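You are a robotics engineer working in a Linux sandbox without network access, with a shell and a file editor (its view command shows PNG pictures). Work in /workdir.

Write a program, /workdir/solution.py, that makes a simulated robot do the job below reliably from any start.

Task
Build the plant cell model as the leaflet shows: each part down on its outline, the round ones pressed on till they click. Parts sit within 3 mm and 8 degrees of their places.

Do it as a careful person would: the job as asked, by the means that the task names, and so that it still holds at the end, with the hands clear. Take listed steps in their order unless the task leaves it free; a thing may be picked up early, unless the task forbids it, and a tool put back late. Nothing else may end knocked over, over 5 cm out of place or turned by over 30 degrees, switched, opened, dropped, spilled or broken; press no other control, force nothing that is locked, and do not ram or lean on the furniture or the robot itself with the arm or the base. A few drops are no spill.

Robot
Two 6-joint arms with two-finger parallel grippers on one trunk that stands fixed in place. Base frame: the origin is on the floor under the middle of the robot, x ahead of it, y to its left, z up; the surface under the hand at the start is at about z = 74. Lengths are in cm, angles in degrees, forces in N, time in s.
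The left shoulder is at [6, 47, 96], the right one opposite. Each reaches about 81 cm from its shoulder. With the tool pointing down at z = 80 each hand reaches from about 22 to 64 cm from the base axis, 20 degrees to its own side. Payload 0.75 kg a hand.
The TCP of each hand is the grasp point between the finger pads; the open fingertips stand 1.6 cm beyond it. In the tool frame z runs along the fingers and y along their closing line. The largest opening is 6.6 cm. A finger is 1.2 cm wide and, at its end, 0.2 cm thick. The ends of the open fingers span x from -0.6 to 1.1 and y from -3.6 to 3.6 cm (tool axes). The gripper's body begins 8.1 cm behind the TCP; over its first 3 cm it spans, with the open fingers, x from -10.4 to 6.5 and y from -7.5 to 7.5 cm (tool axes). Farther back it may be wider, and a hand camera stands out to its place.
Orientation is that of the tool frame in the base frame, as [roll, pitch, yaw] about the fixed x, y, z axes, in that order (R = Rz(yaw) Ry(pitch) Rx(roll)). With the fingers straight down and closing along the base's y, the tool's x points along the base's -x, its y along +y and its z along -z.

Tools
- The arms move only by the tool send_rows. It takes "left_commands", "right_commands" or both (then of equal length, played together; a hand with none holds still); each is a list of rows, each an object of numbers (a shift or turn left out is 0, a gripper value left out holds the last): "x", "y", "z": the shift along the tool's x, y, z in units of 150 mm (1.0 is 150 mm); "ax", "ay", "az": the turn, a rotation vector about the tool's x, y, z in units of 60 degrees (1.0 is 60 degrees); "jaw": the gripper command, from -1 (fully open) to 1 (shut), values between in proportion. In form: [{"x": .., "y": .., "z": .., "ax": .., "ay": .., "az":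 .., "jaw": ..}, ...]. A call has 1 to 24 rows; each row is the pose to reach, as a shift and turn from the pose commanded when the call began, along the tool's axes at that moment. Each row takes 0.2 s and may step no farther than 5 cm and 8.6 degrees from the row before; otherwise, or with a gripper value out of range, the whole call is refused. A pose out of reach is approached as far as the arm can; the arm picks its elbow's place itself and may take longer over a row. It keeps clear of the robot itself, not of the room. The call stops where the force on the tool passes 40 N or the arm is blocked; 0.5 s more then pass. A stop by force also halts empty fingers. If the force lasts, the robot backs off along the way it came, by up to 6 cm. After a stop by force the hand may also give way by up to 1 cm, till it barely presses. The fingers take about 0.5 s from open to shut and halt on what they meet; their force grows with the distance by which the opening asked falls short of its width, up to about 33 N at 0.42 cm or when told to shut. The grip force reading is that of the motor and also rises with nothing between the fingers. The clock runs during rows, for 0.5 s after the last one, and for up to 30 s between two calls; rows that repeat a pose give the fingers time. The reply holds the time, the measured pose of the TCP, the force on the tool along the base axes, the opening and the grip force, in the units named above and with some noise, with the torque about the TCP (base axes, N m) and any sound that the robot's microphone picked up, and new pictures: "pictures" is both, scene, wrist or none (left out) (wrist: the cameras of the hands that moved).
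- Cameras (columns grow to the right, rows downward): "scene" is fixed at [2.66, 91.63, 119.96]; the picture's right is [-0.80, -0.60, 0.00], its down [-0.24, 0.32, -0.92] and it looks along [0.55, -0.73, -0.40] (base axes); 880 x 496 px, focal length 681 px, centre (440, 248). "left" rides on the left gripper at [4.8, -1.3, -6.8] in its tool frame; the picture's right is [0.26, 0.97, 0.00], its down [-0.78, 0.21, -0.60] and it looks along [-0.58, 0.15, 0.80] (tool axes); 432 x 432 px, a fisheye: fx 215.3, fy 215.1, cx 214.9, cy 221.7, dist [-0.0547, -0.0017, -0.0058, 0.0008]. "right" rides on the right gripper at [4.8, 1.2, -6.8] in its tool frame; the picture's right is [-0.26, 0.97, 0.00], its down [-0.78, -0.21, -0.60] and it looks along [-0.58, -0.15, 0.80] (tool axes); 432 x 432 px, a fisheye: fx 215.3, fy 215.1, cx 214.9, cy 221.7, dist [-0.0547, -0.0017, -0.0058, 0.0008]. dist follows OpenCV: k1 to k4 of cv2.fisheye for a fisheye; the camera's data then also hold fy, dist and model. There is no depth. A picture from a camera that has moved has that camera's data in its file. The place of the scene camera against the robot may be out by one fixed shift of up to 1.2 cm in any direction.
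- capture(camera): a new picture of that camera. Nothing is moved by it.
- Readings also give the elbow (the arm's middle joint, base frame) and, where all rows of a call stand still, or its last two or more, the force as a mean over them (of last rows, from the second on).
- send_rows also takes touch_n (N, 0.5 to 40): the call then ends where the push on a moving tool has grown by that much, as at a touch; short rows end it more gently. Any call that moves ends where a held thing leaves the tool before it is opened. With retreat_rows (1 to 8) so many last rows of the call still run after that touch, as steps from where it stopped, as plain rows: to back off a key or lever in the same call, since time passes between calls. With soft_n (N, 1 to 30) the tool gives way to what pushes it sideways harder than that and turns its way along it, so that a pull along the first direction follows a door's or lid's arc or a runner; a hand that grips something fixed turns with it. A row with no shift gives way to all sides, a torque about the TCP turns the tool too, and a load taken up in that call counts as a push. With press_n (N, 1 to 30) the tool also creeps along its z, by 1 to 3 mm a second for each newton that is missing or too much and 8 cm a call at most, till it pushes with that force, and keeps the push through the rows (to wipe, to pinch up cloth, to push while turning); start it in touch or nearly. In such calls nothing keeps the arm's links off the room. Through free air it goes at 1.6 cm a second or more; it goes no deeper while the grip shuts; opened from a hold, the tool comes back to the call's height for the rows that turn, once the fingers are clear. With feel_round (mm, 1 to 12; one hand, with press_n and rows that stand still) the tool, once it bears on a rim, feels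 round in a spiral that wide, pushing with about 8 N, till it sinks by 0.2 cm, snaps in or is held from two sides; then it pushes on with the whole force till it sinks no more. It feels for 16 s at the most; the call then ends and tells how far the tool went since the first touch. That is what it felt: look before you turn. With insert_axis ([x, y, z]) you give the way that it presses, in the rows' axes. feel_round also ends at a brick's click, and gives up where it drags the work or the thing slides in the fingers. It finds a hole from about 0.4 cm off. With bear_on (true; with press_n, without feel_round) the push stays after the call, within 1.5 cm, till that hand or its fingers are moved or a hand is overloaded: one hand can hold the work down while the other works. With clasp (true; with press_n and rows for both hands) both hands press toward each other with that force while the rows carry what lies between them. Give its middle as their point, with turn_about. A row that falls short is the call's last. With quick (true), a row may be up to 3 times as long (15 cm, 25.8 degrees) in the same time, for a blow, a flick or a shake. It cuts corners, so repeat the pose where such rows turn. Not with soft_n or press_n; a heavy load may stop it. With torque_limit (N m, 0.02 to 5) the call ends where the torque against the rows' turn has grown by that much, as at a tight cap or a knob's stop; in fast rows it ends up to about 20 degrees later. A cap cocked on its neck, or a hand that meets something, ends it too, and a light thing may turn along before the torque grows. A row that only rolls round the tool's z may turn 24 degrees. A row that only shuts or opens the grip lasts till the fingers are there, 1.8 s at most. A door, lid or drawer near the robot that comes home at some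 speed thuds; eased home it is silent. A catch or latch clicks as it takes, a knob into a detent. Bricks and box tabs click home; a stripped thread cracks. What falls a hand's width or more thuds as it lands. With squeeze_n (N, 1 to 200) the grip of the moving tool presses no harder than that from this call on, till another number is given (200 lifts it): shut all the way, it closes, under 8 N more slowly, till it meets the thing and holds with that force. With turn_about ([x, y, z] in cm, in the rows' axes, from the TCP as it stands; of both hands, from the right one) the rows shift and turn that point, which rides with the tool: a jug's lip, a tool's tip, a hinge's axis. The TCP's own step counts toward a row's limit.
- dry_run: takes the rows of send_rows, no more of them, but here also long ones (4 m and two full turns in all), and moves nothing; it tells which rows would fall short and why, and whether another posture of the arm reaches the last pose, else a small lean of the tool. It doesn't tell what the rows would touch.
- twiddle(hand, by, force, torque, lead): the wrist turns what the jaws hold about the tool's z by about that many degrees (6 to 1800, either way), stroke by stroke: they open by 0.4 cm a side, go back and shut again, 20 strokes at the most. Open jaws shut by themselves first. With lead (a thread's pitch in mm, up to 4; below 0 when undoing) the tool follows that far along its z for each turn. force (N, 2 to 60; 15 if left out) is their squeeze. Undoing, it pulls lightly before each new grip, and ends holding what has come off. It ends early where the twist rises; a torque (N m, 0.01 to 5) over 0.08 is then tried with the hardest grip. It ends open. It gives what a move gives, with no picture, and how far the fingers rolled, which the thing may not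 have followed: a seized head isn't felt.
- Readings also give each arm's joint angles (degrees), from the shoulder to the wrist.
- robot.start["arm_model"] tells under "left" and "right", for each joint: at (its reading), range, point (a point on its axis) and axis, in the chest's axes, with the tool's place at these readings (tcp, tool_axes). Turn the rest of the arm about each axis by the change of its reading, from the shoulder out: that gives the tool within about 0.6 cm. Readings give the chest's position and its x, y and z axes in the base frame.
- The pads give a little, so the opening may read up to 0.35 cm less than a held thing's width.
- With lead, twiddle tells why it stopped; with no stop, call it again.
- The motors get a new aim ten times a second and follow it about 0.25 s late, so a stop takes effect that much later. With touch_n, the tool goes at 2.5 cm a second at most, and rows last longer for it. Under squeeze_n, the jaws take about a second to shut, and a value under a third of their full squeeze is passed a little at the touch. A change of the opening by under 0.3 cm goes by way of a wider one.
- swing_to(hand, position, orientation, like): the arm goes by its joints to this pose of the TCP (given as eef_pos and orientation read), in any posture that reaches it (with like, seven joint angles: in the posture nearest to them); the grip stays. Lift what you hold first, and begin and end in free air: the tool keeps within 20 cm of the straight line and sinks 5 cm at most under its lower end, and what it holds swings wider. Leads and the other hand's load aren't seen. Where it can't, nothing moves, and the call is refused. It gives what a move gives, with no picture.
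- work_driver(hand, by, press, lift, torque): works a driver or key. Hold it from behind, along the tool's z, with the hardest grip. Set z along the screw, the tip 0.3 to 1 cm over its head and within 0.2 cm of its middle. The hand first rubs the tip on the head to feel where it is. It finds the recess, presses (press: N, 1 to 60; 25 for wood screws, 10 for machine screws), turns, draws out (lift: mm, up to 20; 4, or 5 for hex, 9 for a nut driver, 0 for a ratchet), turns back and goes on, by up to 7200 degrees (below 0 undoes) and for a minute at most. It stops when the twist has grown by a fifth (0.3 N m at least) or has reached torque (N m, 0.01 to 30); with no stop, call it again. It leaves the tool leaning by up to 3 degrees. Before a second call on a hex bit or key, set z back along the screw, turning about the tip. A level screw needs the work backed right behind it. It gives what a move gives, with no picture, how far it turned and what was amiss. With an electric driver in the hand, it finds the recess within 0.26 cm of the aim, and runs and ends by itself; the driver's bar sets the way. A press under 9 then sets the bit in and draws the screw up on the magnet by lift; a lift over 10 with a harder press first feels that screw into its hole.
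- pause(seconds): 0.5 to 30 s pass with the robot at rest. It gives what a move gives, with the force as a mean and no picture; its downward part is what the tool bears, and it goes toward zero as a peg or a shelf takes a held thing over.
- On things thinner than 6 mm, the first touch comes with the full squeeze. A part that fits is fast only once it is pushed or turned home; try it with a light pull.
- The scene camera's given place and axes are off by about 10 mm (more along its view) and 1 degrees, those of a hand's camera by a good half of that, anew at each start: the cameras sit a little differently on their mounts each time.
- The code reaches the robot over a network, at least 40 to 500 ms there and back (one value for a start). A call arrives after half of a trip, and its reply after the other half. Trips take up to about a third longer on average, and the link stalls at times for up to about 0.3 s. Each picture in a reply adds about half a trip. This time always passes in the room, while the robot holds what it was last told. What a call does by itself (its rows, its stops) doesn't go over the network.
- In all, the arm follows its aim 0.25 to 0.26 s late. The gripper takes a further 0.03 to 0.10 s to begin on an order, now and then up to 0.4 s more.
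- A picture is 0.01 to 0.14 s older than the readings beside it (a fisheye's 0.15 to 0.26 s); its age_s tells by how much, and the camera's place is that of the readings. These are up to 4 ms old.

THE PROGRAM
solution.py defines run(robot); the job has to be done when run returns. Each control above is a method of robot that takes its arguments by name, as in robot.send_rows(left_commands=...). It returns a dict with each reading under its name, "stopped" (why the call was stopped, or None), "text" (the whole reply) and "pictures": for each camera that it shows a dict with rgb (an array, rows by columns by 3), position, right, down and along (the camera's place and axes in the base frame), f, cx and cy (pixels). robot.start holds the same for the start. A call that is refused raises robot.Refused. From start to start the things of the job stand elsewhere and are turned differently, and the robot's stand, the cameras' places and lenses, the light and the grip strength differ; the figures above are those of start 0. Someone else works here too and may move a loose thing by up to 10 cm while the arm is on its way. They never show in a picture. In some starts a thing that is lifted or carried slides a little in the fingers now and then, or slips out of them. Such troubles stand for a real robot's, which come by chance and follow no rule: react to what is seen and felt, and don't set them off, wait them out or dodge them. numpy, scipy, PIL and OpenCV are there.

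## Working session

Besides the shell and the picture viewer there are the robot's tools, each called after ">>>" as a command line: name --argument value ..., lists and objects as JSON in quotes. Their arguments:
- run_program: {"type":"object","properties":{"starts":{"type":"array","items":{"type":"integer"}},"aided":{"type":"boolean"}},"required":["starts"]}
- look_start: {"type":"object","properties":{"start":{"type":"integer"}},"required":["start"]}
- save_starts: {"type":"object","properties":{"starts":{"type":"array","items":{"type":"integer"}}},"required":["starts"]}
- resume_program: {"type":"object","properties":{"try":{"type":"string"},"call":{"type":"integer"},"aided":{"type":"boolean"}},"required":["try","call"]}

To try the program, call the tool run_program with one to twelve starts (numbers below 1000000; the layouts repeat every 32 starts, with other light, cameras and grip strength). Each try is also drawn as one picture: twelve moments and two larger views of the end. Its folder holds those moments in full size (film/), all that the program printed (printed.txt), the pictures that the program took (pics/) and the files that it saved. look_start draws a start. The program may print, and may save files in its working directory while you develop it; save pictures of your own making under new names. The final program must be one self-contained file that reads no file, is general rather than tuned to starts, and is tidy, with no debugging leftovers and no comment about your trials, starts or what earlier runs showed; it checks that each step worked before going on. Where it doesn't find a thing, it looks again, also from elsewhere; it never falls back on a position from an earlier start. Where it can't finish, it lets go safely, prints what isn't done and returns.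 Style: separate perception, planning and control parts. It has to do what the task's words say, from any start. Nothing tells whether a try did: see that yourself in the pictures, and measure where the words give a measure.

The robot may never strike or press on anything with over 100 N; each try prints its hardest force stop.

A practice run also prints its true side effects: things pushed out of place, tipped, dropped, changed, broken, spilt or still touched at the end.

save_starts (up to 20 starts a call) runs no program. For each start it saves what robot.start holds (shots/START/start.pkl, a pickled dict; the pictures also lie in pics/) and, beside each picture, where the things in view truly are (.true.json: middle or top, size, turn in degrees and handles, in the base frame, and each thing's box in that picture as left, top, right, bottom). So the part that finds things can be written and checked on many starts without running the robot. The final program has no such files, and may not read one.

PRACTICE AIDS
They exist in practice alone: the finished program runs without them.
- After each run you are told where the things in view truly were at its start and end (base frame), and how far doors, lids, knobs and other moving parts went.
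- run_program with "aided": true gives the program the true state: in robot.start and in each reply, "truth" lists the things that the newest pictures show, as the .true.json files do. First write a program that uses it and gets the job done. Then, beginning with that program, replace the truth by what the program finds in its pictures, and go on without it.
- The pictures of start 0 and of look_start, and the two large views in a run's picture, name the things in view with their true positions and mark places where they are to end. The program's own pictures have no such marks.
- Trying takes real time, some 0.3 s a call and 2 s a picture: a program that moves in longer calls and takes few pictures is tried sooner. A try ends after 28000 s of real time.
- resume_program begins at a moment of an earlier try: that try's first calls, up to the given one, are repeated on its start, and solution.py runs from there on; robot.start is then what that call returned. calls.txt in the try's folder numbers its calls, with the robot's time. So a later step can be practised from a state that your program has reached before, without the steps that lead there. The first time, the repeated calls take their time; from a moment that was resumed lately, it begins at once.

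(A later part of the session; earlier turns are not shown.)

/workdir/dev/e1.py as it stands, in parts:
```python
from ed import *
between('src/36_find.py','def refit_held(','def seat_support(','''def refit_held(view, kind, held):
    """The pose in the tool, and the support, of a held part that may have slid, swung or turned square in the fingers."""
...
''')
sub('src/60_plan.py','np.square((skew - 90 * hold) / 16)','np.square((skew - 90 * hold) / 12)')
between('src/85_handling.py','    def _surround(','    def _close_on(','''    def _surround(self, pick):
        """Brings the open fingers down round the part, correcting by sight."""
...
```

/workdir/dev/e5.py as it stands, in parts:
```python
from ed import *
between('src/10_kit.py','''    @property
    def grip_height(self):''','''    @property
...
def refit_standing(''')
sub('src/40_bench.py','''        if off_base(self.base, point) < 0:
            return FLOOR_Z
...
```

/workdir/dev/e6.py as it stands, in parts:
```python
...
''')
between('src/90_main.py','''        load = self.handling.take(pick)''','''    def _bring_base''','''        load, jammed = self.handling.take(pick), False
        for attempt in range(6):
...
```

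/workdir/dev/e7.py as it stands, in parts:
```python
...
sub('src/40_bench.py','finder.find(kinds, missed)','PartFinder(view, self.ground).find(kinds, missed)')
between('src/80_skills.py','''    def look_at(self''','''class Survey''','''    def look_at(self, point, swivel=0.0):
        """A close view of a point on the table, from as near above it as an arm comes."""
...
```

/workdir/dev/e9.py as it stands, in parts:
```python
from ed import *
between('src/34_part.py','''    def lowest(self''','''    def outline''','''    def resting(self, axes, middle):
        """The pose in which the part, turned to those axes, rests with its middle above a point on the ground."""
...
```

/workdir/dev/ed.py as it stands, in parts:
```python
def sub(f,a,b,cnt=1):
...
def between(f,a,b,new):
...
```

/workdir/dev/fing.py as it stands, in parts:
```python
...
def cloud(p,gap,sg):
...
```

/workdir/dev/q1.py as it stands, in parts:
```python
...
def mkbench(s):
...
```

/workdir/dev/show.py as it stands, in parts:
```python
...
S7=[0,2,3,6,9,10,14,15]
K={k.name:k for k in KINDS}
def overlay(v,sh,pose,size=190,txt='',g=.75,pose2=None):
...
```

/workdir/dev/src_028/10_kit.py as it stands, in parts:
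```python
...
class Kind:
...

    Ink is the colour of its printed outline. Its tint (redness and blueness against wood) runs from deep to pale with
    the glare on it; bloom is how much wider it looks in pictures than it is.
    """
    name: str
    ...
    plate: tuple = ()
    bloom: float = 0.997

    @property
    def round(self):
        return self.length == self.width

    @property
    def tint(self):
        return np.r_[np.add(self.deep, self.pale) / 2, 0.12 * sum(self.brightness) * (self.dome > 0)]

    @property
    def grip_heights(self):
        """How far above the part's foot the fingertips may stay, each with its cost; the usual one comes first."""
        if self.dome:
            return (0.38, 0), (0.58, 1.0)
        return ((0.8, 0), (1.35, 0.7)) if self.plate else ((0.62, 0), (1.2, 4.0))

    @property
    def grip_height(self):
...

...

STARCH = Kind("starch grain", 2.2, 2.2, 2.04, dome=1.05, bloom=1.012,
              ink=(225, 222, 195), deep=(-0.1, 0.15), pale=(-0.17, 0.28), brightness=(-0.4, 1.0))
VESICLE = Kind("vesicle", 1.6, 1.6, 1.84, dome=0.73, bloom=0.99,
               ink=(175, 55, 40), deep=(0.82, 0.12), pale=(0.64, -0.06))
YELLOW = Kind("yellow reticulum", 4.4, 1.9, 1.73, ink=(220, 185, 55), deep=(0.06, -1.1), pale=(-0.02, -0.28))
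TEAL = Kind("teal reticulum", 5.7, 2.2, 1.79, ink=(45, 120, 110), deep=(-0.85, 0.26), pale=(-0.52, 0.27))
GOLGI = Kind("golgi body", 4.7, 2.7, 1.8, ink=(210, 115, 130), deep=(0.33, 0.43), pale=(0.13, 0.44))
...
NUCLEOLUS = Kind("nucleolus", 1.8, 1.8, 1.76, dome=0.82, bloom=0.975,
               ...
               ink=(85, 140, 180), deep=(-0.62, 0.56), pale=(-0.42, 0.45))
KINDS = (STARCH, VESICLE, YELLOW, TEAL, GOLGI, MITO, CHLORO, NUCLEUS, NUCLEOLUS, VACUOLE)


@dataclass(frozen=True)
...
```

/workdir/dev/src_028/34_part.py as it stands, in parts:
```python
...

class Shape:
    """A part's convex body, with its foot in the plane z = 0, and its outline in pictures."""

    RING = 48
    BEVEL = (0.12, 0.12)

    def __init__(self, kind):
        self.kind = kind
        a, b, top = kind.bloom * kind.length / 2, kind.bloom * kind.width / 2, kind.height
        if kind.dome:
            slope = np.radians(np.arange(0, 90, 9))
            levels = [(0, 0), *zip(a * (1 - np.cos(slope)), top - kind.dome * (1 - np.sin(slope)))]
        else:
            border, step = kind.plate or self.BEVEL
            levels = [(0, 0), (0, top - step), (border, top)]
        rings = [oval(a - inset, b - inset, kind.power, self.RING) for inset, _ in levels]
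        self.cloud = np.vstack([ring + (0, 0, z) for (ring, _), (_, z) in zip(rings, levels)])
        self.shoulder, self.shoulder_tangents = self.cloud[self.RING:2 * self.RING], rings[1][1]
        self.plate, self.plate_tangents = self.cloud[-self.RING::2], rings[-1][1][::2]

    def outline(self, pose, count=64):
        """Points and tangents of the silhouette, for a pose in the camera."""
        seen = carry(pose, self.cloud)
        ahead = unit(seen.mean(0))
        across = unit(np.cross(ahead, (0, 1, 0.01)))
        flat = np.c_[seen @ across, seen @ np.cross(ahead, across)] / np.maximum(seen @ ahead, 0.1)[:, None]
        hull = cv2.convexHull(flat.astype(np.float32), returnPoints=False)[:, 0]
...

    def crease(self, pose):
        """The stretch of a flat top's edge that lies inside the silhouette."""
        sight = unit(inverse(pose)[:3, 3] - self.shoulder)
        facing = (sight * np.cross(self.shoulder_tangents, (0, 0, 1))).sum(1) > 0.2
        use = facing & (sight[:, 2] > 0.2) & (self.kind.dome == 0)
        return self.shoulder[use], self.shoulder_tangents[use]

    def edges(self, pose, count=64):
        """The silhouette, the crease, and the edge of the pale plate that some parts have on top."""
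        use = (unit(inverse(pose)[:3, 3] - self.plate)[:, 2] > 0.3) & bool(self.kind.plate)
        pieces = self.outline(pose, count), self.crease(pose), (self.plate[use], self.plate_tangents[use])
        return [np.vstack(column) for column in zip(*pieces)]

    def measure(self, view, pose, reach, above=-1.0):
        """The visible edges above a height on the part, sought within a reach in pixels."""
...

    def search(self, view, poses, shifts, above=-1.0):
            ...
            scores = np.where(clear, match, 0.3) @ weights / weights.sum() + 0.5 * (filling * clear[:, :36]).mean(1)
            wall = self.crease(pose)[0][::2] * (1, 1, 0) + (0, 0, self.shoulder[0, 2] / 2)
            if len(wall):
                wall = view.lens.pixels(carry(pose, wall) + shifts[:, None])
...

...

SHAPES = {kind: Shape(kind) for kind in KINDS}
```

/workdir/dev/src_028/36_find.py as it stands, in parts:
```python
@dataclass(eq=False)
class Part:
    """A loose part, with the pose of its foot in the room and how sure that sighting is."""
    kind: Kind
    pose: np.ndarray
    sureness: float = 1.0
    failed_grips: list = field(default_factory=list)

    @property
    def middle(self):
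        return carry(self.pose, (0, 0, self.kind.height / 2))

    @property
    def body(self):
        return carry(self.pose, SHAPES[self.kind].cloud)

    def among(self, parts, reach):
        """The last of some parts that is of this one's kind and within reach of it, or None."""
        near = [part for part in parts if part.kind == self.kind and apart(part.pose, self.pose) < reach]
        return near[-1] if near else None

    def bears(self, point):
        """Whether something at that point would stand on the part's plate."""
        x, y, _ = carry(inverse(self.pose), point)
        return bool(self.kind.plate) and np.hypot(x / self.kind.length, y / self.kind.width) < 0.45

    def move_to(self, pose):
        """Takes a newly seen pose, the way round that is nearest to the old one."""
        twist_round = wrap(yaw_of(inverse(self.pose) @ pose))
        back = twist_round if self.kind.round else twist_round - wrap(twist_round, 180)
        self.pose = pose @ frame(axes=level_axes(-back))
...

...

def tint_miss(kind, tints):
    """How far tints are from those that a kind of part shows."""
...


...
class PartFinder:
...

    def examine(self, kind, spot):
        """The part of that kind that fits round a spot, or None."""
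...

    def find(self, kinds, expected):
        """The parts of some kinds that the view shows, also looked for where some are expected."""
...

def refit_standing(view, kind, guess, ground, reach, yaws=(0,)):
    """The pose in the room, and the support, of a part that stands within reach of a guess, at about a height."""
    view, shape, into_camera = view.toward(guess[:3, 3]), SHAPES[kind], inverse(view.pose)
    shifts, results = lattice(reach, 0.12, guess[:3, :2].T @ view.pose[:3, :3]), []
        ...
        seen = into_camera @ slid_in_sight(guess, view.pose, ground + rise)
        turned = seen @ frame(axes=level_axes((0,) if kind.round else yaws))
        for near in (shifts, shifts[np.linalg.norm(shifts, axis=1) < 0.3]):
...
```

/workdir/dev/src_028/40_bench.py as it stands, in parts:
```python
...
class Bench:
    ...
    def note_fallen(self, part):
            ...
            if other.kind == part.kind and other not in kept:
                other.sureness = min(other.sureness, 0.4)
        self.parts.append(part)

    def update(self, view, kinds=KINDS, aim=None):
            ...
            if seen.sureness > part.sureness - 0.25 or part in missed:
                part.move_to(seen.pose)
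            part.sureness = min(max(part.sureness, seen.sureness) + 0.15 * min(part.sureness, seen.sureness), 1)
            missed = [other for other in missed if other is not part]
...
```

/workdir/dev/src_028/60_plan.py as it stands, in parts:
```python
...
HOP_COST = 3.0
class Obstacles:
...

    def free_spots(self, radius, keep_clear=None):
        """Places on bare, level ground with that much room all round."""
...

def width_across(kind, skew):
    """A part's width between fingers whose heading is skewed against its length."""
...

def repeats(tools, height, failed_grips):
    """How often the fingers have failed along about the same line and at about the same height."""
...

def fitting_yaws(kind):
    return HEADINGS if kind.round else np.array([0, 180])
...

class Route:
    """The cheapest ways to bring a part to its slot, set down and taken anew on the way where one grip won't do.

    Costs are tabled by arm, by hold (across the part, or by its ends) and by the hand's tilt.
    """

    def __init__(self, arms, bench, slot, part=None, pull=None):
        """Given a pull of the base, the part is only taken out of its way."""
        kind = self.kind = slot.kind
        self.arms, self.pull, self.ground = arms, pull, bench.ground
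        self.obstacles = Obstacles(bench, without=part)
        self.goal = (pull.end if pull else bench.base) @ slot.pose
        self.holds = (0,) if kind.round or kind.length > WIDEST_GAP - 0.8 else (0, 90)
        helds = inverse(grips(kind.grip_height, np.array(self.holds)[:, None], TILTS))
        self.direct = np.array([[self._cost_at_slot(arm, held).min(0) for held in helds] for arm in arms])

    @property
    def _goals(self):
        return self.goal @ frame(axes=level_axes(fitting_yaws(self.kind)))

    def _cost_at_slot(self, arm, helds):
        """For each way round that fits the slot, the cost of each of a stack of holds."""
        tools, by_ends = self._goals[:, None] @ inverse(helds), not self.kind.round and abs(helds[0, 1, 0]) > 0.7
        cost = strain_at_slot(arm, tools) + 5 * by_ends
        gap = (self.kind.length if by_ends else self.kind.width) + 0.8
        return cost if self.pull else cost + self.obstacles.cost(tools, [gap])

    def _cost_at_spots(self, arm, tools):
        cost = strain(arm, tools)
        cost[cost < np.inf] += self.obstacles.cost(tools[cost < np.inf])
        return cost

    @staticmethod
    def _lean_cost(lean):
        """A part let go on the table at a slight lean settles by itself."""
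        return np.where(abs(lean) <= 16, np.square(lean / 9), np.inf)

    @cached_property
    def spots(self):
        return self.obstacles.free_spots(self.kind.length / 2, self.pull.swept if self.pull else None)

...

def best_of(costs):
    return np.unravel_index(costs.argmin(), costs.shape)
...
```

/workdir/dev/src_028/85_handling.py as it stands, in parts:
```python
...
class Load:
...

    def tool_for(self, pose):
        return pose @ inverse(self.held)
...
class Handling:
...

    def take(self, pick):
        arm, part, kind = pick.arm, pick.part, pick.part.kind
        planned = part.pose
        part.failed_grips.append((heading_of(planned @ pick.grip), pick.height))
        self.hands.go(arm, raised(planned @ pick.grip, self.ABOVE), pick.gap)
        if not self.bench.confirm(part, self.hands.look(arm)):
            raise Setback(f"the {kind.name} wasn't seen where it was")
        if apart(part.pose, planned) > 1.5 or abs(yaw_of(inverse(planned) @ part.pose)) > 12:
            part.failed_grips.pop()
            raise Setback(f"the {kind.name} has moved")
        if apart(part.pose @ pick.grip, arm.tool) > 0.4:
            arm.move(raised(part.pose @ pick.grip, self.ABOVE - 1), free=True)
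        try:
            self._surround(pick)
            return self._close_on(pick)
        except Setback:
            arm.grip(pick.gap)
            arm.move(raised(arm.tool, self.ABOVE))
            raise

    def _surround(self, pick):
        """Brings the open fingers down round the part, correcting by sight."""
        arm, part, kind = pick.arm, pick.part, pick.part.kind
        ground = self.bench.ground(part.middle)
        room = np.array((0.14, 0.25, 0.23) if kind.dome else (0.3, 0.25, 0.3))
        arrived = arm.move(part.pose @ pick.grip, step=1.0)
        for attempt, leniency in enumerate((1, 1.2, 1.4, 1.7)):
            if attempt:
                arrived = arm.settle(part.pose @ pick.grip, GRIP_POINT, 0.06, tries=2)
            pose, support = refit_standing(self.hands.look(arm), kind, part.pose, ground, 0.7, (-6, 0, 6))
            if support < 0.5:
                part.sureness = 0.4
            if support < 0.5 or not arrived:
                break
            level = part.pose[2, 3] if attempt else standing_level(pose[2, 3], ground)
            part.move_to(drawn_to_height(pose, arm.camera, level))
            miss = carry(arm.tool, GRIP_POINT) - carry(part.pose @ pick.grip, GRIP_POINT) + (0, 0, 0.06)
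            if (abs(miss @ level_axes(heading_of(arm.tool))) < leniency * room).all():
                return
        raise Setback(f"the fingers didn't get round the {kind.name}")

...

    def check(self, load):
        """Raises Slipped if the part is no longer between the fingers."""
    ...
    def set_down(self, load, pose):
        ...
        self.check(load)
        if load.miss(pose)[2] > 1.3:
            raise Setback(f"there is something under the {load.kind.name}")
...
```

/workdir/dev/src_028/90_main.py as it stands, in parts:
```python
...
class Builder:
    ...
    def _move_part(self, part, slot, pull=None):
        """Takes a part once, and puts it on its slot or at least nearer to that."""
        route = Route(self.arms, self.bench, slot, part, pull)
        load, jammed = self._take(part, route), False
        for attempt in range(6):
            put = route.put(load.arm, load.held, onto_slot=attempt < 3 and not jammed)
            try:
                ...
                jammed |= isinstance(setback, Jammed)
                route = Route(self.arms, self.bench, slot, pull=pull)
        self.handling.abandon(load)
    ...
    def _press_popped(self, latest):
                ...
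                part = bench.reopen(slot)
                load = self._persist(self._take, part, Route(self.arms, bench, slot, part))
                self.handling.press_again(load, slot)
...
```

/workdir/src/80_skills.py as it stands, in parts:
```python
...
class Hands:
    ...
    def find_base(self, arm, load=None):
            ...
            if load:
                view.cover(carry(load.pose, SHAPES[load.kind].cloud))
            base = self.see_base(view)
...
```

```bash
cd /workdir/dev; python3 - <<'E'
from ed import *
f='src/10_kit.py'
sub(f,'''    the glare on it; bloom is how much wider it looks in pictures than it is.
    """''','''    the glare on it; bloom is how much wider it looks in pictures than it is. A part's form is its kind while it is
    upright; on its side it has a form with other measures, whose top points along x.
    """''')
sub(f,'''    bloom: float = 0.997

''','''    bloom: float = 0.997
    upright: object = None

    @property
    def lying(self):
        return replace(self, length=self.height, width=self.length, height=self.width, upright=self)

    @property
    def stance(self):
        """The pose of the part's foot in the frame of this form, which lies on the ground under its middle."""
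        return frame((-self.length / 2, 0, self.height / 2), np.roll(np.eye(3), 1, 0)) if self.upright else np.eye(4)

    @property
    def period(self):
        """The turn about the vertical after which it looks the same again, even if it isn't round."""
        return 360 if self.upright else 180

''')
sub(f,'''KINDS = (STARCH, VESICLE, YELLOW, TEAL, GOLGI, MITO, CHLORO, NUCLEUS, NUCLEOLUS, VACUOLE)
''','''KINDS = (STARCH, VESICLE, YELLOW, TEAL, GOLGI, MITO, CHLORO, NUCLEUS, NUCLEOLUS, VACUOLE)
FORMS = KINDS + tuple(kind.lying for kind in KINDS if not kind.plate)
''')
f='src/34_part.py'
between(f,'class Shape:','    def outline','''class Shape:
    """A form's convex body, resting on the plane z = 0, and its outline in pictures."""

    RING = 48
    BEVEL = (0.12, 0.12)

    def __init__(self, form):
        kind = self.kind = form.upright or form
        a, b, top = kind.bloom * kind.length / 2, kind.bloom * kind.width / 2, kind.height
        if kind.dome:
            slope = np.radians(np.arange(0, 90, 9))
            levels = [(0, 0), *zip(a * (1 - np.cos(slope)), top - kind.dome * (1 - np.sin(slope)))]
        else:
            border, step = kind.plate or self.BEVEL
            levels = [(0, 0), (0, top - step), (border, top)]
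        ovals = [oval(a - inset, b - inset, kind.power, self.RING) for inset, _ in levels]
        rings = [carry(form.stance, ring + (0, 0, z)) for (ring, _), (_, z) in zip(ovals, levels)]
        tangents, axis = [along @ form.stance[:3, :3].T for _, along in ovals], form.stance[:3, 2]
        faces = 1 if kind.dome else 2
        self.cloud, self.plate, self.plate_tangents = np.vstack(rings), rings[-1][::2], tangents[-1][::2]
        self.brim, self.brim_tangents = np.vstack(rings[:faces]), np.vstack(tangents[:faces])
        self.face_normals = np.repeat([-axis, axis][:faces], self.RING, 0)
        self.wall = np.tile((rings[0] + rings[1]) / 2, (faces, 1))
        self.wall_normals = np.cross(self.brim_tangents, axis)

''')
between(f,'    def crease','    def measure','''    def crease(self, pose):
        """Which points on the brims of the flat foot and top lie inside the silhouette."""
        sight = unit(inverse(pose)[:3, 3] - self.brim)
        return np.minimum((sight * self.wall_normals).sum(1), (sight * self.face_normals).sum(1)) > 0.2

    def edges(self, pose, count=64):
        """The silhouette, the crease, and the edge of the pale plate that some parts have on top."""
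        crease, plate = self.crease(pose), (unit(inverse(pose)[:3, 3] - self.plate)[:, 2] > 0.3) & bool(self.kind.plate)
        pieces = (self.outline(pose, count), (self.brim[crease], self.brim_tangents[crease]),
                  (self.plate[plate], self.plate_tangents[plate]))
        return [np.vstack(column) for column in zip(*pieces)]

''')
sub(f,'''            wall = self.crease(pose)[0][::2] * (1, 1, 0) + (0, 0, self.shoulder[0, 2] / 2)
''','''            wall = self.wall[self.crease(pose)][::2]
''')
sub(f,'SHAPES = {kind: Shape(kind) for kind in KINDS}','SHAPES = {form: Shape(form) for form in FORMS}')
f='src/36_find.py'
E
grep -n "SHAPES = " -A60 ../src/34_part.py | head -5; grep -n "class Part" ../src/*.py
```

```text
111:SHAPES = {form: Shape(form) for form in FORMS}
112-
113-
../src/36_find.py:2:class Part:
../src/36_find.py:61:class PartFinder:
```

```bash
cd /workdir/dev; python3 - <<'E'
from ed import *
f='src/36_find.py'
between(f,'@dataclass(eq=False)','    def among','''@dataclass(eq=False)
class Part:
    """A loose part, with the form in which it rests, that form's pose in the room, and how sure that sighting is."""
    form: Kind
    pose: np.ndarray
    sureness: float = 1.0
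    failed_grips: list = field(default_factory=list)

    @property
    def kind(self):
        return self.form.upright or self.form

    @property
    def middle(self):
        return carry(self.pose, (0, 0, self.form.height / 2))

    @property
    def body(self):
        return carry(self.pose, SHAPES[self.form].cloud)

''')
sub(f,"back = twist_round if self.kind.round else twist_round - wrap(twist_round, 180)","back = twist_round if self.form.round else twist_round - wrap(twist_round, self.form.period)")
sub(f,'''def tint_miss(kind, tints):''','''def come_to_rest(form, pose, ground):
    """A part let go at a pose: it settles upright or on its side, whichever is nearer."""
    kind, foot = form.upright or form, pose @ form.stance
    if lean_of(foot) < 45 or kind.plate:
        return Part(kind, levelled(foot, ground(foot[:3, 3])))
    middle = carry(foot, (0, 0, kind.height / 2))
    return Part(kind.lying, level_frame(*middle[:2], ground(middle), bearing(foot[:2, 2])))


def tint_miss(kind, tints):''')
sub(f,'''def refit_standing(view, kind, guess, ground, reach, yaws=(0,)):
    """The pose in the room, and the support, of a part that stands within reach of a guess, at about a height."""
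    view, shape, into_camera = view.toward(guess[:3, 3]), SHAPES[kind], inverse(view.pose)''','''def refit_standing(view, form, guess, ground, reach, yaws=(0,)):
    """The pose in the room, and the support, of a part that rests within reach of a guess, at about a height."""
    view, shape, into_camera = view.toward(guess[:3, 3]), SHAPES[form], inverse(view.pose)''')
sub(f,"turned = seen @ frame(axes=level_axes((0,) if kind.round else yaws))","turned = seen @ frame(axes=level_axes((0,) if form.round else yaws))")

f='src/85_handling.py'
between(f,'@dataclass\nclass Load','    def tool_for','''@dataclass
class Load:
    """A part in a hand: the form in which it was taken, that form's pose in the tool, the opening, and where it was."""
    arm: Arm
    form: Kind
    held: np.ndarray
    width: float
    origin: np.ndarray

    @property
    def pose(self):
        return self.arm.tool @ self.held

    @property
    def foot(self):
        return self.held[:3, 3]

    @property
    def points(self):
        return carry(self.held, SHAPES[self.form].cloud[::4])

    @property
    def body(self):
        return carry(self.pose, SHAPES[self.form].cloud)

    @property
    def lost(self):
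        return self.arm.gap < min(self.width, self.form.width) - 0.7

''')
s=open('/workdir/'+f).read()
s=s.replace("view.cover(carry(load.pose, SHAPES[load.kind].cloud))","view.cover(load.body)").replace("load.kind","load.form")
open('/workdir/'+f,'w').write(s)
sub('src/80_skills.py',"view.cover(carry(load.pose, SHAPES[load.kind].cloud))","view.cover(load.body)")
between(f,'    def take(self, pick):','    def check(self, load)','''    def take(self, pick):
        arm, part, form = pick.arm, pick.part, pick.part.form
        planned = part.pose
        part.failed_grips.append((heading_of(planned @ pick.grip), pick.height))
        self.hands.go(arm, raised(planned @ pick.grip, self.ABOVE), pick.gap)
        if not self.bench.confirm(part, self.hands.look(arm)):
            raise Setback(f"the {form.name} wasn't seen where it was")
        if part.form != form:
            raise Setback(f"the {form.name} doesn't rest as it seemed to")
        if apart(part.pose, planned) > 1.5 or abs(yaw_of(inverse(planned) @ part.pose)) > 12:
            part.failed_grips.pop()
            raise Setback(f"the {form.name} has moved")
        if apart(part.pose @ pick.grip, arm.tool) > 0.4:
            arm.move(raised(part.pose @ pick.grip, self.ABOVE - 1), free=True)
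        try:
            self._surround(pick)
            return self._close_on(pick)
        except Setback:
            arm.grip(pick.gap)
            arm.move(raised(arm.tool, self.ABOVE))
            raise

    def _surround(self, pick):
        """Brings the open fingers down round the part, correcting by sight."""
        arm, part, form = pick.arm, pick.part, pick.part.form
        ground = self.bench.ground(part.middle)
        room = np.array((0.14, 0.25, 0.23) if form.dome else (0.3, 0.25, 0.3))
        arrived = arm.move(part.pose @ pick.grip, step=1.0)
        for attempt, leniency in enumerate((1, 1.2, 1.4, 1.7)):
            if attempt:
                arrived = arm.settle(part.pose @ pick.grip, GRIP_POINT, 0.06, tries=2)
            pose, support = refit_standing(self.hands.look(arm), form, part.pose, ground, 0.7, (-6, 0, 6))
            if support < 0.5:
                part.sureness = 0.4
            if support < 0.5 or not arrived:
                break
            level = part.pose[2, 3] if attempt else standing_level(pose[2, 3], ground)
            part.move_to(drawn_to_height(pose, arm.camera, level))
            miss = carry(arm.tool, GRIP_POINT) - carry(part.pose @ pick.grip, GRIP_POINT) + (0, 0, 0.06)
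            if (abs(miss @ level_axes(heading_of(arm.tool))) < leniency * room).all():
                return
        raise Setback(f"the fingers didn't get round the {form.name}")

    def _close_on(self, pick):
        """Shuts the fingers gently, and firmly only once the part is seen to sit well between them."""
        arm, part, form = pick.arm, pick.part, pick.part.form
        arm.grip(0, squeeze=8)
        planned, skew = inverse(pick.grip), wrap(heading_of(pick.grip), 90)
        width = form.length if abs(planned[1, 0]) > 0.7 and not form.round else form.width
        before = inverse(arm.tool) @ part.pose
        guess = arm.tool @ shifted(before, (0, -before[1, 3], 0))
        pose, support = refit_standing(self.hands.look(arm), form, guess, self.bench.ground(part.middle), 0.5,
                                       np.arange(min(skew, 0) - 8, max(skew, 0) + 9, 4))
        held = inverse(arm.tool) @ pose
        along, across, depth = abs(held - planned)[:3, 3]
        if support > 0.5:
            part.move_to(pose)
            play = 0.35 if form.round or form.upright else 0.8
            if along < play and across < 0.2 and depth < 0.45 and abs(arm.gap - width) < 0.3:
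                arm.grip(0)
                if -0.4 < arm.gap - width < 0.15:
                    self.bench.parts.remove(part)
                    return Load(arm, form, held, arm.gap, pose)
        raise Setback(f"the grip on the {form.name} didn't hold")

''')
sub(f,"self.bench.note_fallen(Part(load.form, levelled(load.pose, self.bench.ground(load.pose[:3, 3])), 0.5))",
      "self.bench.note_fallen(come_to_rest(load.form, load.pose, self.bench.ground))")
sub(f,"if load.miss(pose)[2] > 1.3:","if load.pose[2, 3] > pose[2, 3] + 1.3:")
sub(f,"self.bench.parts.append(Part(load.form, levelled(load.pose, self.bench.ground(load.pose[:3, 3]))))","self.bench.parts.append(come_to_rest(load.form, load.pose, self.bench.ground))")
f='src/40_bench.py'
sub(f,'''                other.sureness = min(other.sureness, 0.4)
        self.parts.append(part)''','''                other.sureness = min(other.sureness, 0.4)
        self.parts.append(replace(part, sureness=0.5))''')
sub(f,'''                part.move_to(seen.pose)
''','''                part.form = seen.form
                part.move_to(seen.pose)
''')
E
grep -n "load.kind\|l\.kind\|kind" trace.py | cut -c1-160
```

```text
35:def _true(kind,T):
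36:    ts=[t for t in R.truth or [] if kind.name in t['name']]
41:        c=carry(inverse(level_frame(*B[0]['centre'][:2],76,B[0]['yaw'])),t['centre']); sl=min([x for x in SLOTS if x.kind==kind],key=lambda x:np.hypot(x.x-c[
51:    for k in KINDS: R.p('  ',k.name[:6],*[f"{_pose(p.pose)}{p.sureness:.2f}" for p in s.bench.parts if p.kind==k])
55:_wrap(PullPlanner,'best',after=lambda r,s:R.p('pull',round(r.distance,1),r.arm and r.arm.side,[p.kind.name for p in (r.blockers(s.bench) if r.distance else [
57:_wrap(Handling,'take',before=lambda s,p:R.p('TAKE',p.part.kind.name,p.arm.side,_pose(p.part.pose),_tool(p.part.pose@p.grip),f"skew {wrap(bearing(-p.grip[:2,0
58:def _rs(r,v,kind,guess,*a): _note('standing',kind.name,guess,r[0],r[1]); R.p('    stand',R.views[-1]['by'][0][:9],twist_of(inverse(guess)@r[0])[[0,1,2,5]],f'
60:def _rh(r,v,kind,held): _note('held',kind.name,held,r[0],r[1]); R.p('    inhand',twist_of(inverse(held)@r[0]),f'{r[1]:.2f}')
67:_wrap(Fitting,'run',before=lambda s:R.p('FIT',SLOTS.index(s.slot),_tool(s.load.tool_for(s.goal))),after=lambda r,s:R.p('  OK' if s.slot in s.bench.placed els
76:_wrap(Handling,'press_again',before=lambda s,l,sl:R.p('SETBACK (info) press again',sl.kind.name))
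```

```bash
cd /workdir/dev; python3 - <<'E'
from ed import *
f='src/60_plan.py'
sub(f,'''    def free_spots(self''','''    def clearance(self, tools):
        """How far the hand's body stays above the table and the trays at each tool pose."""
        return -self._sinks(self.terrain_grown, tools, self.BODY)

    def free_spots(self''')
between(f,'def width_across','def repeats','''def width_across(form, skew):
    """A part's width between fingers whose heading is skewed against its length."""
    ring = oval(form.length / 2, form.width / 2, form.power, 96)[0] @ level_axes(skew)
    return 2 * abs(ring[abs(ring[:, 0]) < 1.0, 1]).max()


''')
between(f,'def fitting_yaws','@dataclass\nclass Pick','''def fitting_yaws(form):
    return HEADINGS if form.round else np.arange(0, 360, form.period)


''')
between(f,'class Route:','def best_of','''class Route:
    """The cheapest ways to bring a part to its slot, set down and taken anew on the way where one grip won't do.

    Costs are tabled by arm, by hold (the hand's heading against the part's length) and by the hand's tilt.
    """

    def __init__(self, arms, bench, slot, form, part=None, pull=None):
        """Given a pull of the base, the part is only taken out of its way."""
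        self.arms, self.form, self.pull, self.ground = arms, form, pull, bench.ground
        self.obstacles = Obstacles(bench, without=part)
        self.goal = (pull.end if pull else bench.base) @ slot.pose
        self.holds = np.arange(0, form.period, 180 if form.round or form.length > WIDEST_GAP - 0.8 else 90)
        helds = inverse(grips(form.grip_height, self.holds[:, None], TILTS))
        self.direct = np.array([[self._cost_at_goals(arm, held).min(0, initial=np.inf) for held in helds]
                                for arm in arms])

    @property
    def _goals(self):
        return self.goal @ frame(axes=level_axes(fitting_yaws(self.form)))

    def _cost_at_goals(self, arm, helds):
        """For each way round that fits the slot, the cost of each of a stack of holds."""
        tools, by_ends = self._goals[:, None] @ inverse(helds), not self.form.round and abs(helds[0, 1, 0]) > 0.7
        cost = strain_at_slot(arm, tools) + 5 * by_ends
        gap = (self.form.length if by_ends else self.form.width) + 0.8
        return cost if self.pull else cost + self.obstacles.cost(tools, [gap])

    def _cost_at_spots(self, arm, tools):
        cost = strain(arm, tools)
        cost[cost < np.inf] += self.obstacles.cost(tools[cost < np.inf])
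        return cost

    @staticmethod
    def _lean_cost(lean):
        """A part let go on the table at a slight lean settles by itself."""
        return np.where(abs(lean) <= 16, np.square(lean / 9), np.inf)

    @cached_property
    def spots(self):
        radius = max(self.form.length, self.form.width) / 2
        return self.obstacles.free_spots(radius, self.pull.swept if self.pull else None)

    def _on_spots(self, axes):
        """The poses in which the part, turned by some axes, touches the ground at each spot in each yaw."""
        rest = frame((0, 0, -(SHAPES[self.form].cloud @ axes[2]).min()), axes)
        return frame(self.spots[:, None], level_axes(HEADINGS)) @ rest

    @cached_property
    def _by_spots(self):
        """The cost to go of a part that rests at each spot in each yaw, and of a held one that is first set down."""
        tools = frame(self.spots)[:, None, None] @ grips(self.form.grip_height, HEADINGS[:, None], TILTS)
        alike = len(fitting_yaws(self.form))
        costs = np.array([self._cost_at_spots(arm, tools) for arm in self.arms])
        costs = costs.reshape(len(self.arms), len(self.spots), alike, len(HEADINGS) // alike, len(TILTS)).min(2)
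        costs = np.stack([np.roll(costs, -hold // HEADINGS[1], 2) + hold % 180 / 90 for hold in self.holds], 1)
        held, leaning = self.direct, self._lean_cost(TILTS[:, None] - TILTS)
        for _ in range(3):
            resting = HOP_COST + (costs + np.minimum(held, self.direct)[:, :, None, None]).min((0, 1, 4))
            held = ((costs + resting[..., None]).min((2, 3), initial=np.inf)[:, :, None] + leaning).min(3)
        return np.tile(resting, alike), held

    def _picks(self, part, onward, short=0.0):
        """The best grips of each sort; a short grip takes the part nearer to the hand than its middle."""
        form, standing = self.form, raised(part.pose, max(self.ground(part.middle) - part.pose[2, 3], 0))
        skews = (0,) if form.round else (0, -15, 15, -30, 30, -45, 45)
        for (index, hold), skew, (height, height_cost) in itertools.product(enumerate(self.holds), skews,
                                                                            form.grip_heights):
            width, by_ends = width_across(form, hold + skew), index % 2
            if width > WIDEST_GAP - 0.6 or (by_ends and abs(skew) > 15):
                continue
            choices = grips(height, hold + skew + fitting_yaws(form)[:, None], TILTS)
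            choices = shifted(choices, short * unit(choices[..., :3, 0] * (1, 1, 0)))
            tools = standing @ choices
            extra = height_cost + by_ends + np.square(skew / 12) + 2 * repeats(tools, height, part.failed_grips)
            by_arm = [strain(arm, tools) + extra + rest[index] for arm, rest in zip(self.arms, onward)]
            for room, room_cost in ((2.0, 0), (1.1, 0.7)):
                gap = min(width + room, WIDEST_GAP)
                crowding = self.obstacles.cost(tools, np.linspace(width, gap, 3)) + room_cost
                for arm, costs in zip(self.arms, by_arm + crowding):
                    yield Pick(costs.min(), arm, part, choices[best_of(costs)], height, gap)

    def pick(self, part, favourite=None):
        """The best way to take the part; the arm that is at work already is slightly favoured."""
        def cheapest(onward, short=0.0):
            return min(self._picks(part, onward, short), key=lambda pick: pick.cost - 0.3 * (pick.arm is favourite))

        if not self.pull:
            pick = cheapest(self.direct)
            if pick.cost < self.direct.min() + HOP_COST + 1:
                return pick
        by_spot = self._by_spots[1]
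        pick = cheapest(by_spot if self.pull else np.minimum(by_spot, self.direct))
        for short in np.linspace(0.3, 0.45 + max(self.form.length - self.form.width, 0) / 2, 3):
            if pick.cost == np.inf:
                pick = cheapest(by_spot, short)
        return pick

    def put(self, arm, held, to_goal):
        """The best place for the part that an arm holds, with the pose held in its tool."""
        best = Put(np.inf, self.goal, True)
        if to_goal and not self.pull and len(self._goals):
            costs = self._cost_at_goals(arm, held[None])
            best = Put(costs.min(), self._goals[costs.argmin()], not self.form.upright)
        if best.cost < self.direct.min() + HOP_COST or not len(self.spots):
            return best
        for lean in (0, -6, 6, -11, 11, -16, 16):
            poses = self._on_spots(turn(lean * held[1, :3]))
            costs = (self._cost_at_spots(arm, poses @ inverse(held)) + self._by_spots[0] + self._lean_cost(lean)
                     + 0.02 * apart(poses, arm.tool))
            if costs.min() < best.cost:
                best = Put(costs.min(), poses[best_of(costs)], False)
        return best


class Righting(Route):
    """The route of a lying part: its goal is any spot on which it can be tipped up so far that it falls on its foot."""

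    TIP = 68
    BODY_CLEARANCE = 1.6

    @property
    def _goals(self):
        return self._on_spots(turn((0, -self.TIP, 0))).reshape(-1, 4, 4)

    def _cost_at_goals(self, arm, helds):
        tools = self._goals[:, None] @ inverse(helds)
        clear = self.obstacles.clearance(tools) > self.BODY_CLEARANCE
        cost = np.full(clear.shape, np.inf)
        cost[clear] = self._cost_at_spots(arm, tools[clear])
        return cost


def plan_route(arms, bench, slot, form, part=None, pull=None):
    return (Righting if form.upright else Route)(arms, bench, slot, form, part, pull)


''')
f='src/90_main.py'
sub(f,"route = Route(self.arms, self.bench, slot, part, pull)","route = plan_route(self.arms, self.bench, slot, part.form, part, pull)")
sub(f,"onto_slot=attempt","to_goal=attempt")
sub(f,"route = Route(self.arms, self.bench, slot, pull=pull)","route = plan_route(self.arms, self.bench, slot, load.form, pull=pull)")
sub(f,"Route(self.arms, bench, slot, part))","Route(self.arms, bench, slot, part.form, part))")
E
cd ..; ./mk.sh; python3 dev/lint.py; cat dev/q1.py | head -40; ls -la runs/02[5-7]*/rec.pkl | wc -l
```

```text
2618 solution.py
lines 2531 over120: []
no docstring: []
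['# The kit, as the leaflet shows it', '# Geometry', '# Perception: pictures', '# Perception: the cell base', '# Perception: the parts', '# Perception: the table', '# Perception: what is known of the table', "# The arms' geometry and its calibration", '# Planning', '# Control: one arm', '# Control: looking round', '# Control: handling the parts', '# The job']
from show import *
st=pickle.load(open('/workdir/shots/0/start.pkl','rb'))
class FA:
    def __init__(s,h): s.side=h; s.kinematics=Kinematics(st['arm_model'][h],np.array(st['chest position'])); s.tool=np.eye(4)
arms=[FA('left'),FA('right')]
k=arms[0].kinematics; q=np.array([20,-10,100,25,70,-40.]); assert abs(k.inverse(k.forward(q))-q).max()<.05,k.inverse(k.forward(q))
TT=pickle.load(open('terr.pkl','rb'))
def mkbench(s):
    th={}
    for c in('scene','left','right'):
        for t in json.load(open(f'/workdir/shots/{s}/pics/000_{c}.true.json'))['things']: th[(t['name'],tuple(t['centre']))]=t
    B=[t for t in th.values() if 'base' in t['name']][0]; base=level_frame(*B['centre'][:2],76,B['yaw'])
    parts=[Part(k,level_frame(*t['centre'][:2],t['foot_top_z'][0],t['yaw'])) for t in th.values() for k in KINDS if k.name in t['name']]
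    T=Terrain.__new__(Terrain); x,y=(c+np.arange(z*4)/4 for c,z in zip(T.CORNER,T.SIZE)); T.points=np.stack(np.broadcast_arrays(x[:,None],y[None],74.7),-1)
    if s in TT: T.heights,T.level=TT[s][:2]
    else:
        T.heights=np.full(T.points.shape[:2],74,np.float32); sp=np.zeros_like(T.heights); T.paint(sp,np.vstack([base_corners(base)]+[p.footprint(3) for p in parts]),1); T.level=sp>0
    return Bench(base,T,parts)
def hd(T): return f"h{bearing(-T[:2,0]):.0f}t{tilt_of(T):.0f}"
def bring(b,slot,part,pull=None):
    out=''
    for n in range(5):
        r=Route(arms,b,slot,part,pull); p=r.pick(part)
        if p.cost==np.inf: return out+' FAIL'
        T=part.pose@p.grip; p.arm.tool=T; sk=wrap(bearing(-p.grip[:2,0]),180)*(not slot.kind.round)
        held=inverse(p.grip)
        held=inverse(frame(axes=level_axes(-wrap(sk,90)*(abs(wrap(sk,90))<44)-sk*(abs(abs(sk)-45)<1)))@p.grip)
        u=r.put(p.arm,held); out+=f"{p.arm.side[0]}{tilt_of(T):.0f}"+(f"s{sk:.0f}" if abs(sk)>1 else '')+f"[{p.cost:.0f}]"
        if u.cost==np.inf: return out+' FAILPUT'
        if u.on_slot: b.parts.remove(part); b.placed.append(slot); return out
        part.pose=levelled(u.pose,b.ground(u.pose[:3,3])); out+=f">({u.pose[0,3]:.0f},{u.pose[1,3]:.0f},{lean_of(u.pose):.0f})"
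        if pull: return out
    return out+' LOOP'
if __name__=='__main__':
  for s in map(int,sys.argv[1:]):
    t0=time.time(); b=mkbench(s); pl=PullPlanner(arms,b).best(); out=[]
    for p in pl.blockers: out.append('clear '+p.kind.name[:4]+':'+bring(b,[x for x in SLOTS if x.kind==p.kind][0],p,pl))
    print(s,'far',np.sort([min(np.linalg.norm((p.middle-a.kinematics.shoulder)[:2]) for a in arms) for p in mkbench(s).parts])[-2:],'pull',round(pl.distance),round(pl.cost),pl.arm and (pl.arm.side,hd(b.base@pl.grip),(b.base@pl.grip)[:3,3]-b.base[:3,3]),*out); b.base=shifted(b.base,(-pl.distance,0,0))
    print('   ',*[x for x in [sl.kind.name[:4]+':'+bring(b,sl,choose_part(arms,b,sl)) for sl in SLOTS if b.loose(sl.kind)] if not x.endswith(('[0]','[1]')) or '>' in x],round(time.time()-t0))
27
```

```bash
cd /workdir/dev; cat > q2.py <<'E'
from show import *
import q1
from q1 import mkbench,arms,st
for a in arms: a.model=ArmModel(a.kinematics,np.eye(4))
def hd(T):
    h=heading_of(T); t=np.degrees(np.arctan2(T[:2,2]@heading_vector(h)[:2],-T[2,2])); return f"h{h:.0f}t{t:.0f}"
def bring(b,slot,part,pull=None):
    out=''
    for n in range(6):
        t0=time.time(); r=plan_route(arms,b,slot,part.form,part,pull); p=r.pick(part)
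        if p.cost==np.inf: return out+' FAIL'
        T=part.pose@p.grip; p.arm.tool=T; h=heading_of(p.grip); sk=wrap(h,90)*(not part.form.round)
        held=inverse(frame(axes=level_axes(-sk))@p.grip)
        u=r.put(p.arm,held,True); out+=f" {p.arm.side[0]}{hd(T)}"+f"/{h:.0f}[{p.cost:.0f}]"
        if u.cost==np.inf: return out+' FAILPUT'
        if u.on_slot: return out+' SLOT'
        new=come_to_rest(part.form,u.pose,b.ground); part.form,part.pose=new.form,new.pose
        out+=f">({u.pose[0,3]:.0f},{u.pose[1,3]:.0f} {hd(u.pose@inverse(held))} {'L' if new.form.upright else 'U'} {time.time()-t0:.1f}s)"
    return out+' LOOP'
if __name__=='__main__':
  rng=np.random.default_rng(0)
  for s in map(int,sys.argv[1:]):
    b=mkbench(s); pl=PullPlanner(arms,b).best(); b.base=pl.end
    if s==26:
        p=[p for p in b.parts if p.kind==VESICLE and p.pose[1,3]>30][0]; ps=[(p,y) for y in (167,-13,77)]
    else: ps=[(p,rng.uniform(0,360)) for p in rng.permutation([p for p in b.parts if not p.kind.plate and off_base(b.base,p.middle)>3])[:3]]
    for p,y in ps:
        old=p.pose; p.form=p.kind.lying; p.pose=level_frame(*p.pose[:2,3],b.ground(p.middle),y)
        print(s,p.kind.name[:5],p.pose[:2,3].round(),round(y),bring(b,[x for x in SLOTS if x.kind==p.kind][0],p),flush=True); p.form=p.kind; p.pose=old
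E
python3 q2.py 26 0 1 2 3 4 5 6 7
```

```text
26 vesic [37. 36.] 167  lh-13t0/180[5]>(40,34 h75t0 L 2.5s) lh75t30/180[2]>(40,28 h-30t-38 U 1.7s) lh-120t0/-0[0] SLOT
26 vesic [37. 36.] -13  lh-13t-20/-0[2]>(56,40 h-105t48 U 1.7s) lh-15t0/-0[0] SLOT
26 vesic [37. 36.] 77  lh-103t30/180[2]>(40,28 h-30t-38 U 1.7s) lh-120t0/-0[0] SLOT
0 vesic [64. -9.] 294  rh24t35/90[10]>(60,-16 h-15t35 L 1.3s) rh75t35/180[2]>(30,-12 h75t-33 U 0.9s) lh-75t20/-60[1] SLOT
0 mitoc [35. 35.] 1  lh1t-20/-0[2]>(54,42 h-105t48 U 0.7s) lh-15t0/-0[0] SLOT
0 yello [51. 50.] 309  lh129t35/180[2]>(48,48 h-0t-33 U 0.5s) lh-90t0/-0[0] SLOT
1 golgi [ 48. -21.] 10  rh10t-20/-0[3]>(46,-18 h135t48 U 1.1s) rh45t0/180[0] SLOT
1 mitoc [50. 44.] 45  lh-135t35/180[2]>(42,26 h-30t-33 U 1.2s) lh-120t0/-0[0] SLOT
1 nucle [57. 34.] 241  lh61t30/180[2]>(40,38 h-15t-38 U 1.6s) lh-105t0/-0[0] SLOT
2 nucle [44. 35.] 140  lh140t-20/-0[3]>(48,26 h-135t48 U 0.6s) lh-30t15/15[1] SLOT
2 vesic [54. 18.] 49  lh49t-20/-0[3]>(48,26 h-135t48 U 0.6s) lh-45t0/-0[0] SLOT
2 mitoc [ 48. -43.] 260  rh65t35/165[4]>(36,-28 h30t-33 U 0.5s) rh-60t15/-0[1] SLOT
3 golgi [ 65. -40.] 206  rh116t-20/-90[8]>(60,-30 h150t-20 L 0.4s) rh60t35/180[2]>(46,-22 h90t-33 U 0.3s) rh-0t0/-0[0] SLOT
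3 vesic [52. 30.] 116  lh-64t30/180[2]>(36,32 h-75t-38 U 0.8s) lh-120t10/45[0] SLOT
3 teal  [45. 26.] 214  lh34t30/180[2]>(46,30 h-75t-38 U 0.2s) lh15t0/180[0] SLOT
4 nucle [47. 24.] 316  lh-44t-20/-0[2]>(56,30 h-105t48 U 1.2s) lh-15t0/-0[0] SLOT
4 chlor [ 31. -38.] 21  rh21t-20/-0[2]>(54,-46 h105t48 U 0.8s) rh15t-10/180[0] SLOT
4 teal  [43. 27.] 121  lh-59t30/180[3]>(40,24 h-0t-38 U 0.6s) lh-90t0/-0[0] SLOT
5 starc [ 63. -41.] 71  rh-109t-10/180[5]>(60,-42 h90t-10 L 2.0s) rh90t30/180[2]>(38,-28 h30t-38 U 1.3s) rh120t20/180[1] SLOT
5 nucle [47. 34.] 33  lh-147t30/180[2]>(40,38 h-15t-38 U 1.5s) lh30t10/135[0] SLOT
5 chlor [ 60. -24.] 209  rh29t30/180[2]>(38,-28 h30t-38 U 0.9s) rh-60t15/-0[1] SLOT
6 vesic [ 52. -62.] 38  rh-142t35/180[3]>(38,-38 h15t-33 U 0.9s) rh-0t-20/75[2] SLOT
6 golgi [ 25. -37.] 226  rh46t-20/180[6]>(46,-42 h90t-20 L 0.8s) rh90t35/180[2]>(36,-40 h15t-33 U 0.5s) rh-75t0/-0[3] SLOT
6 chlor [28. 12.] 334  lh-26t-20/-0[2]>(44,12 h-135t48 U 0.6s) lh-45t0/-0[3]>(28,2 h-0t0 U 0.4s) rh-0t0/-0[0] SLOT
7 mitoc [49. 41.] 358  lh-2t-20/-0[2]>(56,40 h-105t48 U 1.3s) lh-15t0/-0[0] SLOT
7 nucle [46. 26.] 342  lh-18t-20/-0[2]>(56,40 h-105t48 U 1.5s) lh-15t0/-0[0] SLOT
7 starc [ 69. -39.] 166  rh-14t30/180[2]>(36,-30 h30t-38 U 1.5s) rh-60t20/-0[1] SLOT
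```

```bash
cd /workdir/dev; python3 - <<'E'
from ed import *
f='src/60_plan.py'
sub(f,'''    TIP = 68
    BODY_CLEARANCE = 1.6
''','''    TIP = 68
''')
sub(f,'''        clear = self.obstacles.clearance(tools) > self.BODY_CLEARANCE
        cost = np.full(clear.shape, np.inf)
        cost[clear] = self._cost_at_spots(arm, tools[clear])
        return cost
''','''        clearance = self.obstacles.clearance(tools)
        cost = np.where(clearance > 1.6, np.square(np.maximum(3 - clearance, 0)), np.inf)
        cost[cost < np.inf] += self._cost_at_spots(arm, tools[cost < np.inf])
        return cost
''')
f='src/36_find.py'
between(f,'    def examine(self','    def find(self','''    def _sighting(self, form, spot):
        """The part in that form that fits round a spot, or None."""
        view, shape, kind = self.view.toward(spot), SHAPES[form], form.upright or form
        foot = np.r_[(spot + 0.7 * unit(spot - view.pose[:3, 3]))[:2], self.ground(spot)]
        poses = inverse(view.pose) @ frame(foot, level_axes(np.arange(0, 1 if form.round else form.period, 12)))
        step = max(0.17, 2 * np.linalg.norm(poses[0, :3, 3]) / view.lens.focal[0])
        rough, score = shape.search(view, poses, lattice(1.3 + 0.1 * kind.length, step, view.pose[:2, :3]))
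        if score < 0.3:
            return None
        fit = shape.fit(view, rough, (0.6, 0.6, 0.35, 0.3, 0.3, 8))
        tints = shape.tints(view, fit.pose)
        if len(tints) < 40:
            return None
        misses = {other: tint_miss(other, tints.mean(0)) for other in KINDS}
        colour = np.exp(-np.square(misses[kind] / 0.15)) * (misses[kind] < min(misses.values()) + 0.04)
        near = np.interp(np.linalg.norm(fit.pose[:3, 3]), (14, 17), (0.85, 0))
        alone = np.interp(self._surround(view, shape, fit.pose), (0.3, 0.75), (near, 1))
        return Part(form, view.pose @ fit.pose, fit.support * colour * alone)

    def examine(self, kind, spot):
        return self._sighting(kind, spot)

''')
E
cat > topple.py <<'E'
# ---- development only: topples parts, photographs them, and rights them with the form known ----
LIMIT=900
class Toppling(Righting):
    @property
    def _goals(self):
        vs=((0,68,0),(0,-68,0)) if self.form.round else ((68,0,0),(-68,0,0))
        g=np.concatenate([self._on_spots(turn(v)).reshape(-1,4,4) for v in vs])
        return g[self.keep[:len(g)]]
    keep=np.random.default_rng(1).random(200000)<.15
def topple(b,kind,rng):
    H=b.hands; parts=b.bench.sure(kind); parts=[p for p in parts if not p.form.upright]
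    slot=[s for s in SLOTS if s.kind==kind][0]
    if not parts: return
    part=min(parts,key=lambda p:p.pose[0,3])
    for _ in range(4):
        try:
            r=Toppling(b.arms,b.bench,slot,kind,part); load=b._take(part,r)
        except Setback: continue
        if kind.round: load.held=load.held@frame(axes=level_axes(heading_of(inverse(load.held))))
        put=r.put(load.arm,load.held,True)
        b.handling.set_down(load,put.pose); part=b.bench.parts[-1]
        if part.form.upright: R.p('TOPPLED',kind.name,_pose(part.pose)); return part
def photograph(b,part,rng,n):
    H=b.hands; ob=Obstacles(b.bench); done=0
    for _ in range(200):
        if done>=n: return
        t=rng.choice([-20,0,0,10,15,20,25,30,35,45]); T=raised(part.pose@grips(part.form.grip_height,rng.uniform(0,360),t),4); arm=H.active
        if strain(arm,T)+ob.cost(T)>4: continue
        H.go(arm,T,min(max(part.form.length,part.form.width)+2,6.6)); H.look(arm); _note('lying',part.kind.name,part.pose,t); done+=1
_ex=PartFinder.examine
def _known(s,kind,spot):
    for p in BLD.bench.parts:
        if p.kind==kind and p.form.upright and np.linalg.norm((p.middle-spot)[:2])<2.5:
            r=s._sighting(p.form,spot)
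            if r and not kind.dome and abs(yaw_of(inverse(p.pose)@r.pose))>90: r.pose=r.pose@frame(axes=level_axes(180))
            return r
    return s._sighting(kind,spot)
def right(b,part):
    kind=part.kind; slot=[s for s in SLOTS if s.kind==kind][0]
    for _ in range(5):
        ps=[p for p in b.bench.parts if p.kind==kind and p.form.upright]
        if not ps: break
        try: b._move_part(ps[0],slot)
        except Setback: pass
    p=b.bench.parts[-1]; b.hands.look_at(p.middle); R.p('RIGHTED',kind.name,_pose(p.pose),_true(kind,p.pose))
def _build(b):
    global BLD; BLD=b
    PartFinder.examine=_known
    b._persist(b.hands.wake); b._persist(b.survey.calibrate); b._persist(b.survey.map_table)
    rng=np.random.default_rng(int(abs(b.arms[0].joints).sum()*1000)%9999)
    for kind in [STARCH,VESICLE,NUCLEOLUS]+[(YELLOW,TEAL,GOLGI,MITO,CHLORO)[i] for i in rng.permutation(5)[:3]]:
        try:
            part=topple(b,kind,rng)
            if part: photograph(b,part,rng,7); right(b,part)
        except Setback as e: R.p('HARNESS',e)
Builder.build=_build
E
sed -i "s/def _rs(r,v,kind,guess,\*a): _note('standing',kind.name,/def _rs(r,v,kind,guess,*a): _note('standing',kind.name+'~'*bool(kind.upright),/; s/R.p('TAKE',p.part.kind.name,/R.p('TAKE','~'*bool(p.part.form.upright)+p.part.kind.name,/" trace.py
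sed -i "s/^def _tool(T):.*/def _tool(T): h=heading_of(T); return f\"h{h:.0f} t{np.degrees(np.arctan2(T[:2,2]@heading_vector(h)[:2],-T[2,2])):.0f}\"/; s/def _true(kind,T):/def _true(kind,T):\n    kind=kind.upright or kind/" trace.py
sed -i "s/^K={k.name:k for k in KINDS}/K={k.name+'~'*bool(k.upright):k for k in FORMS}/" show.py
cd ..; ./mk.sh dev/topple.py
```

```text
2677 solution.py
```

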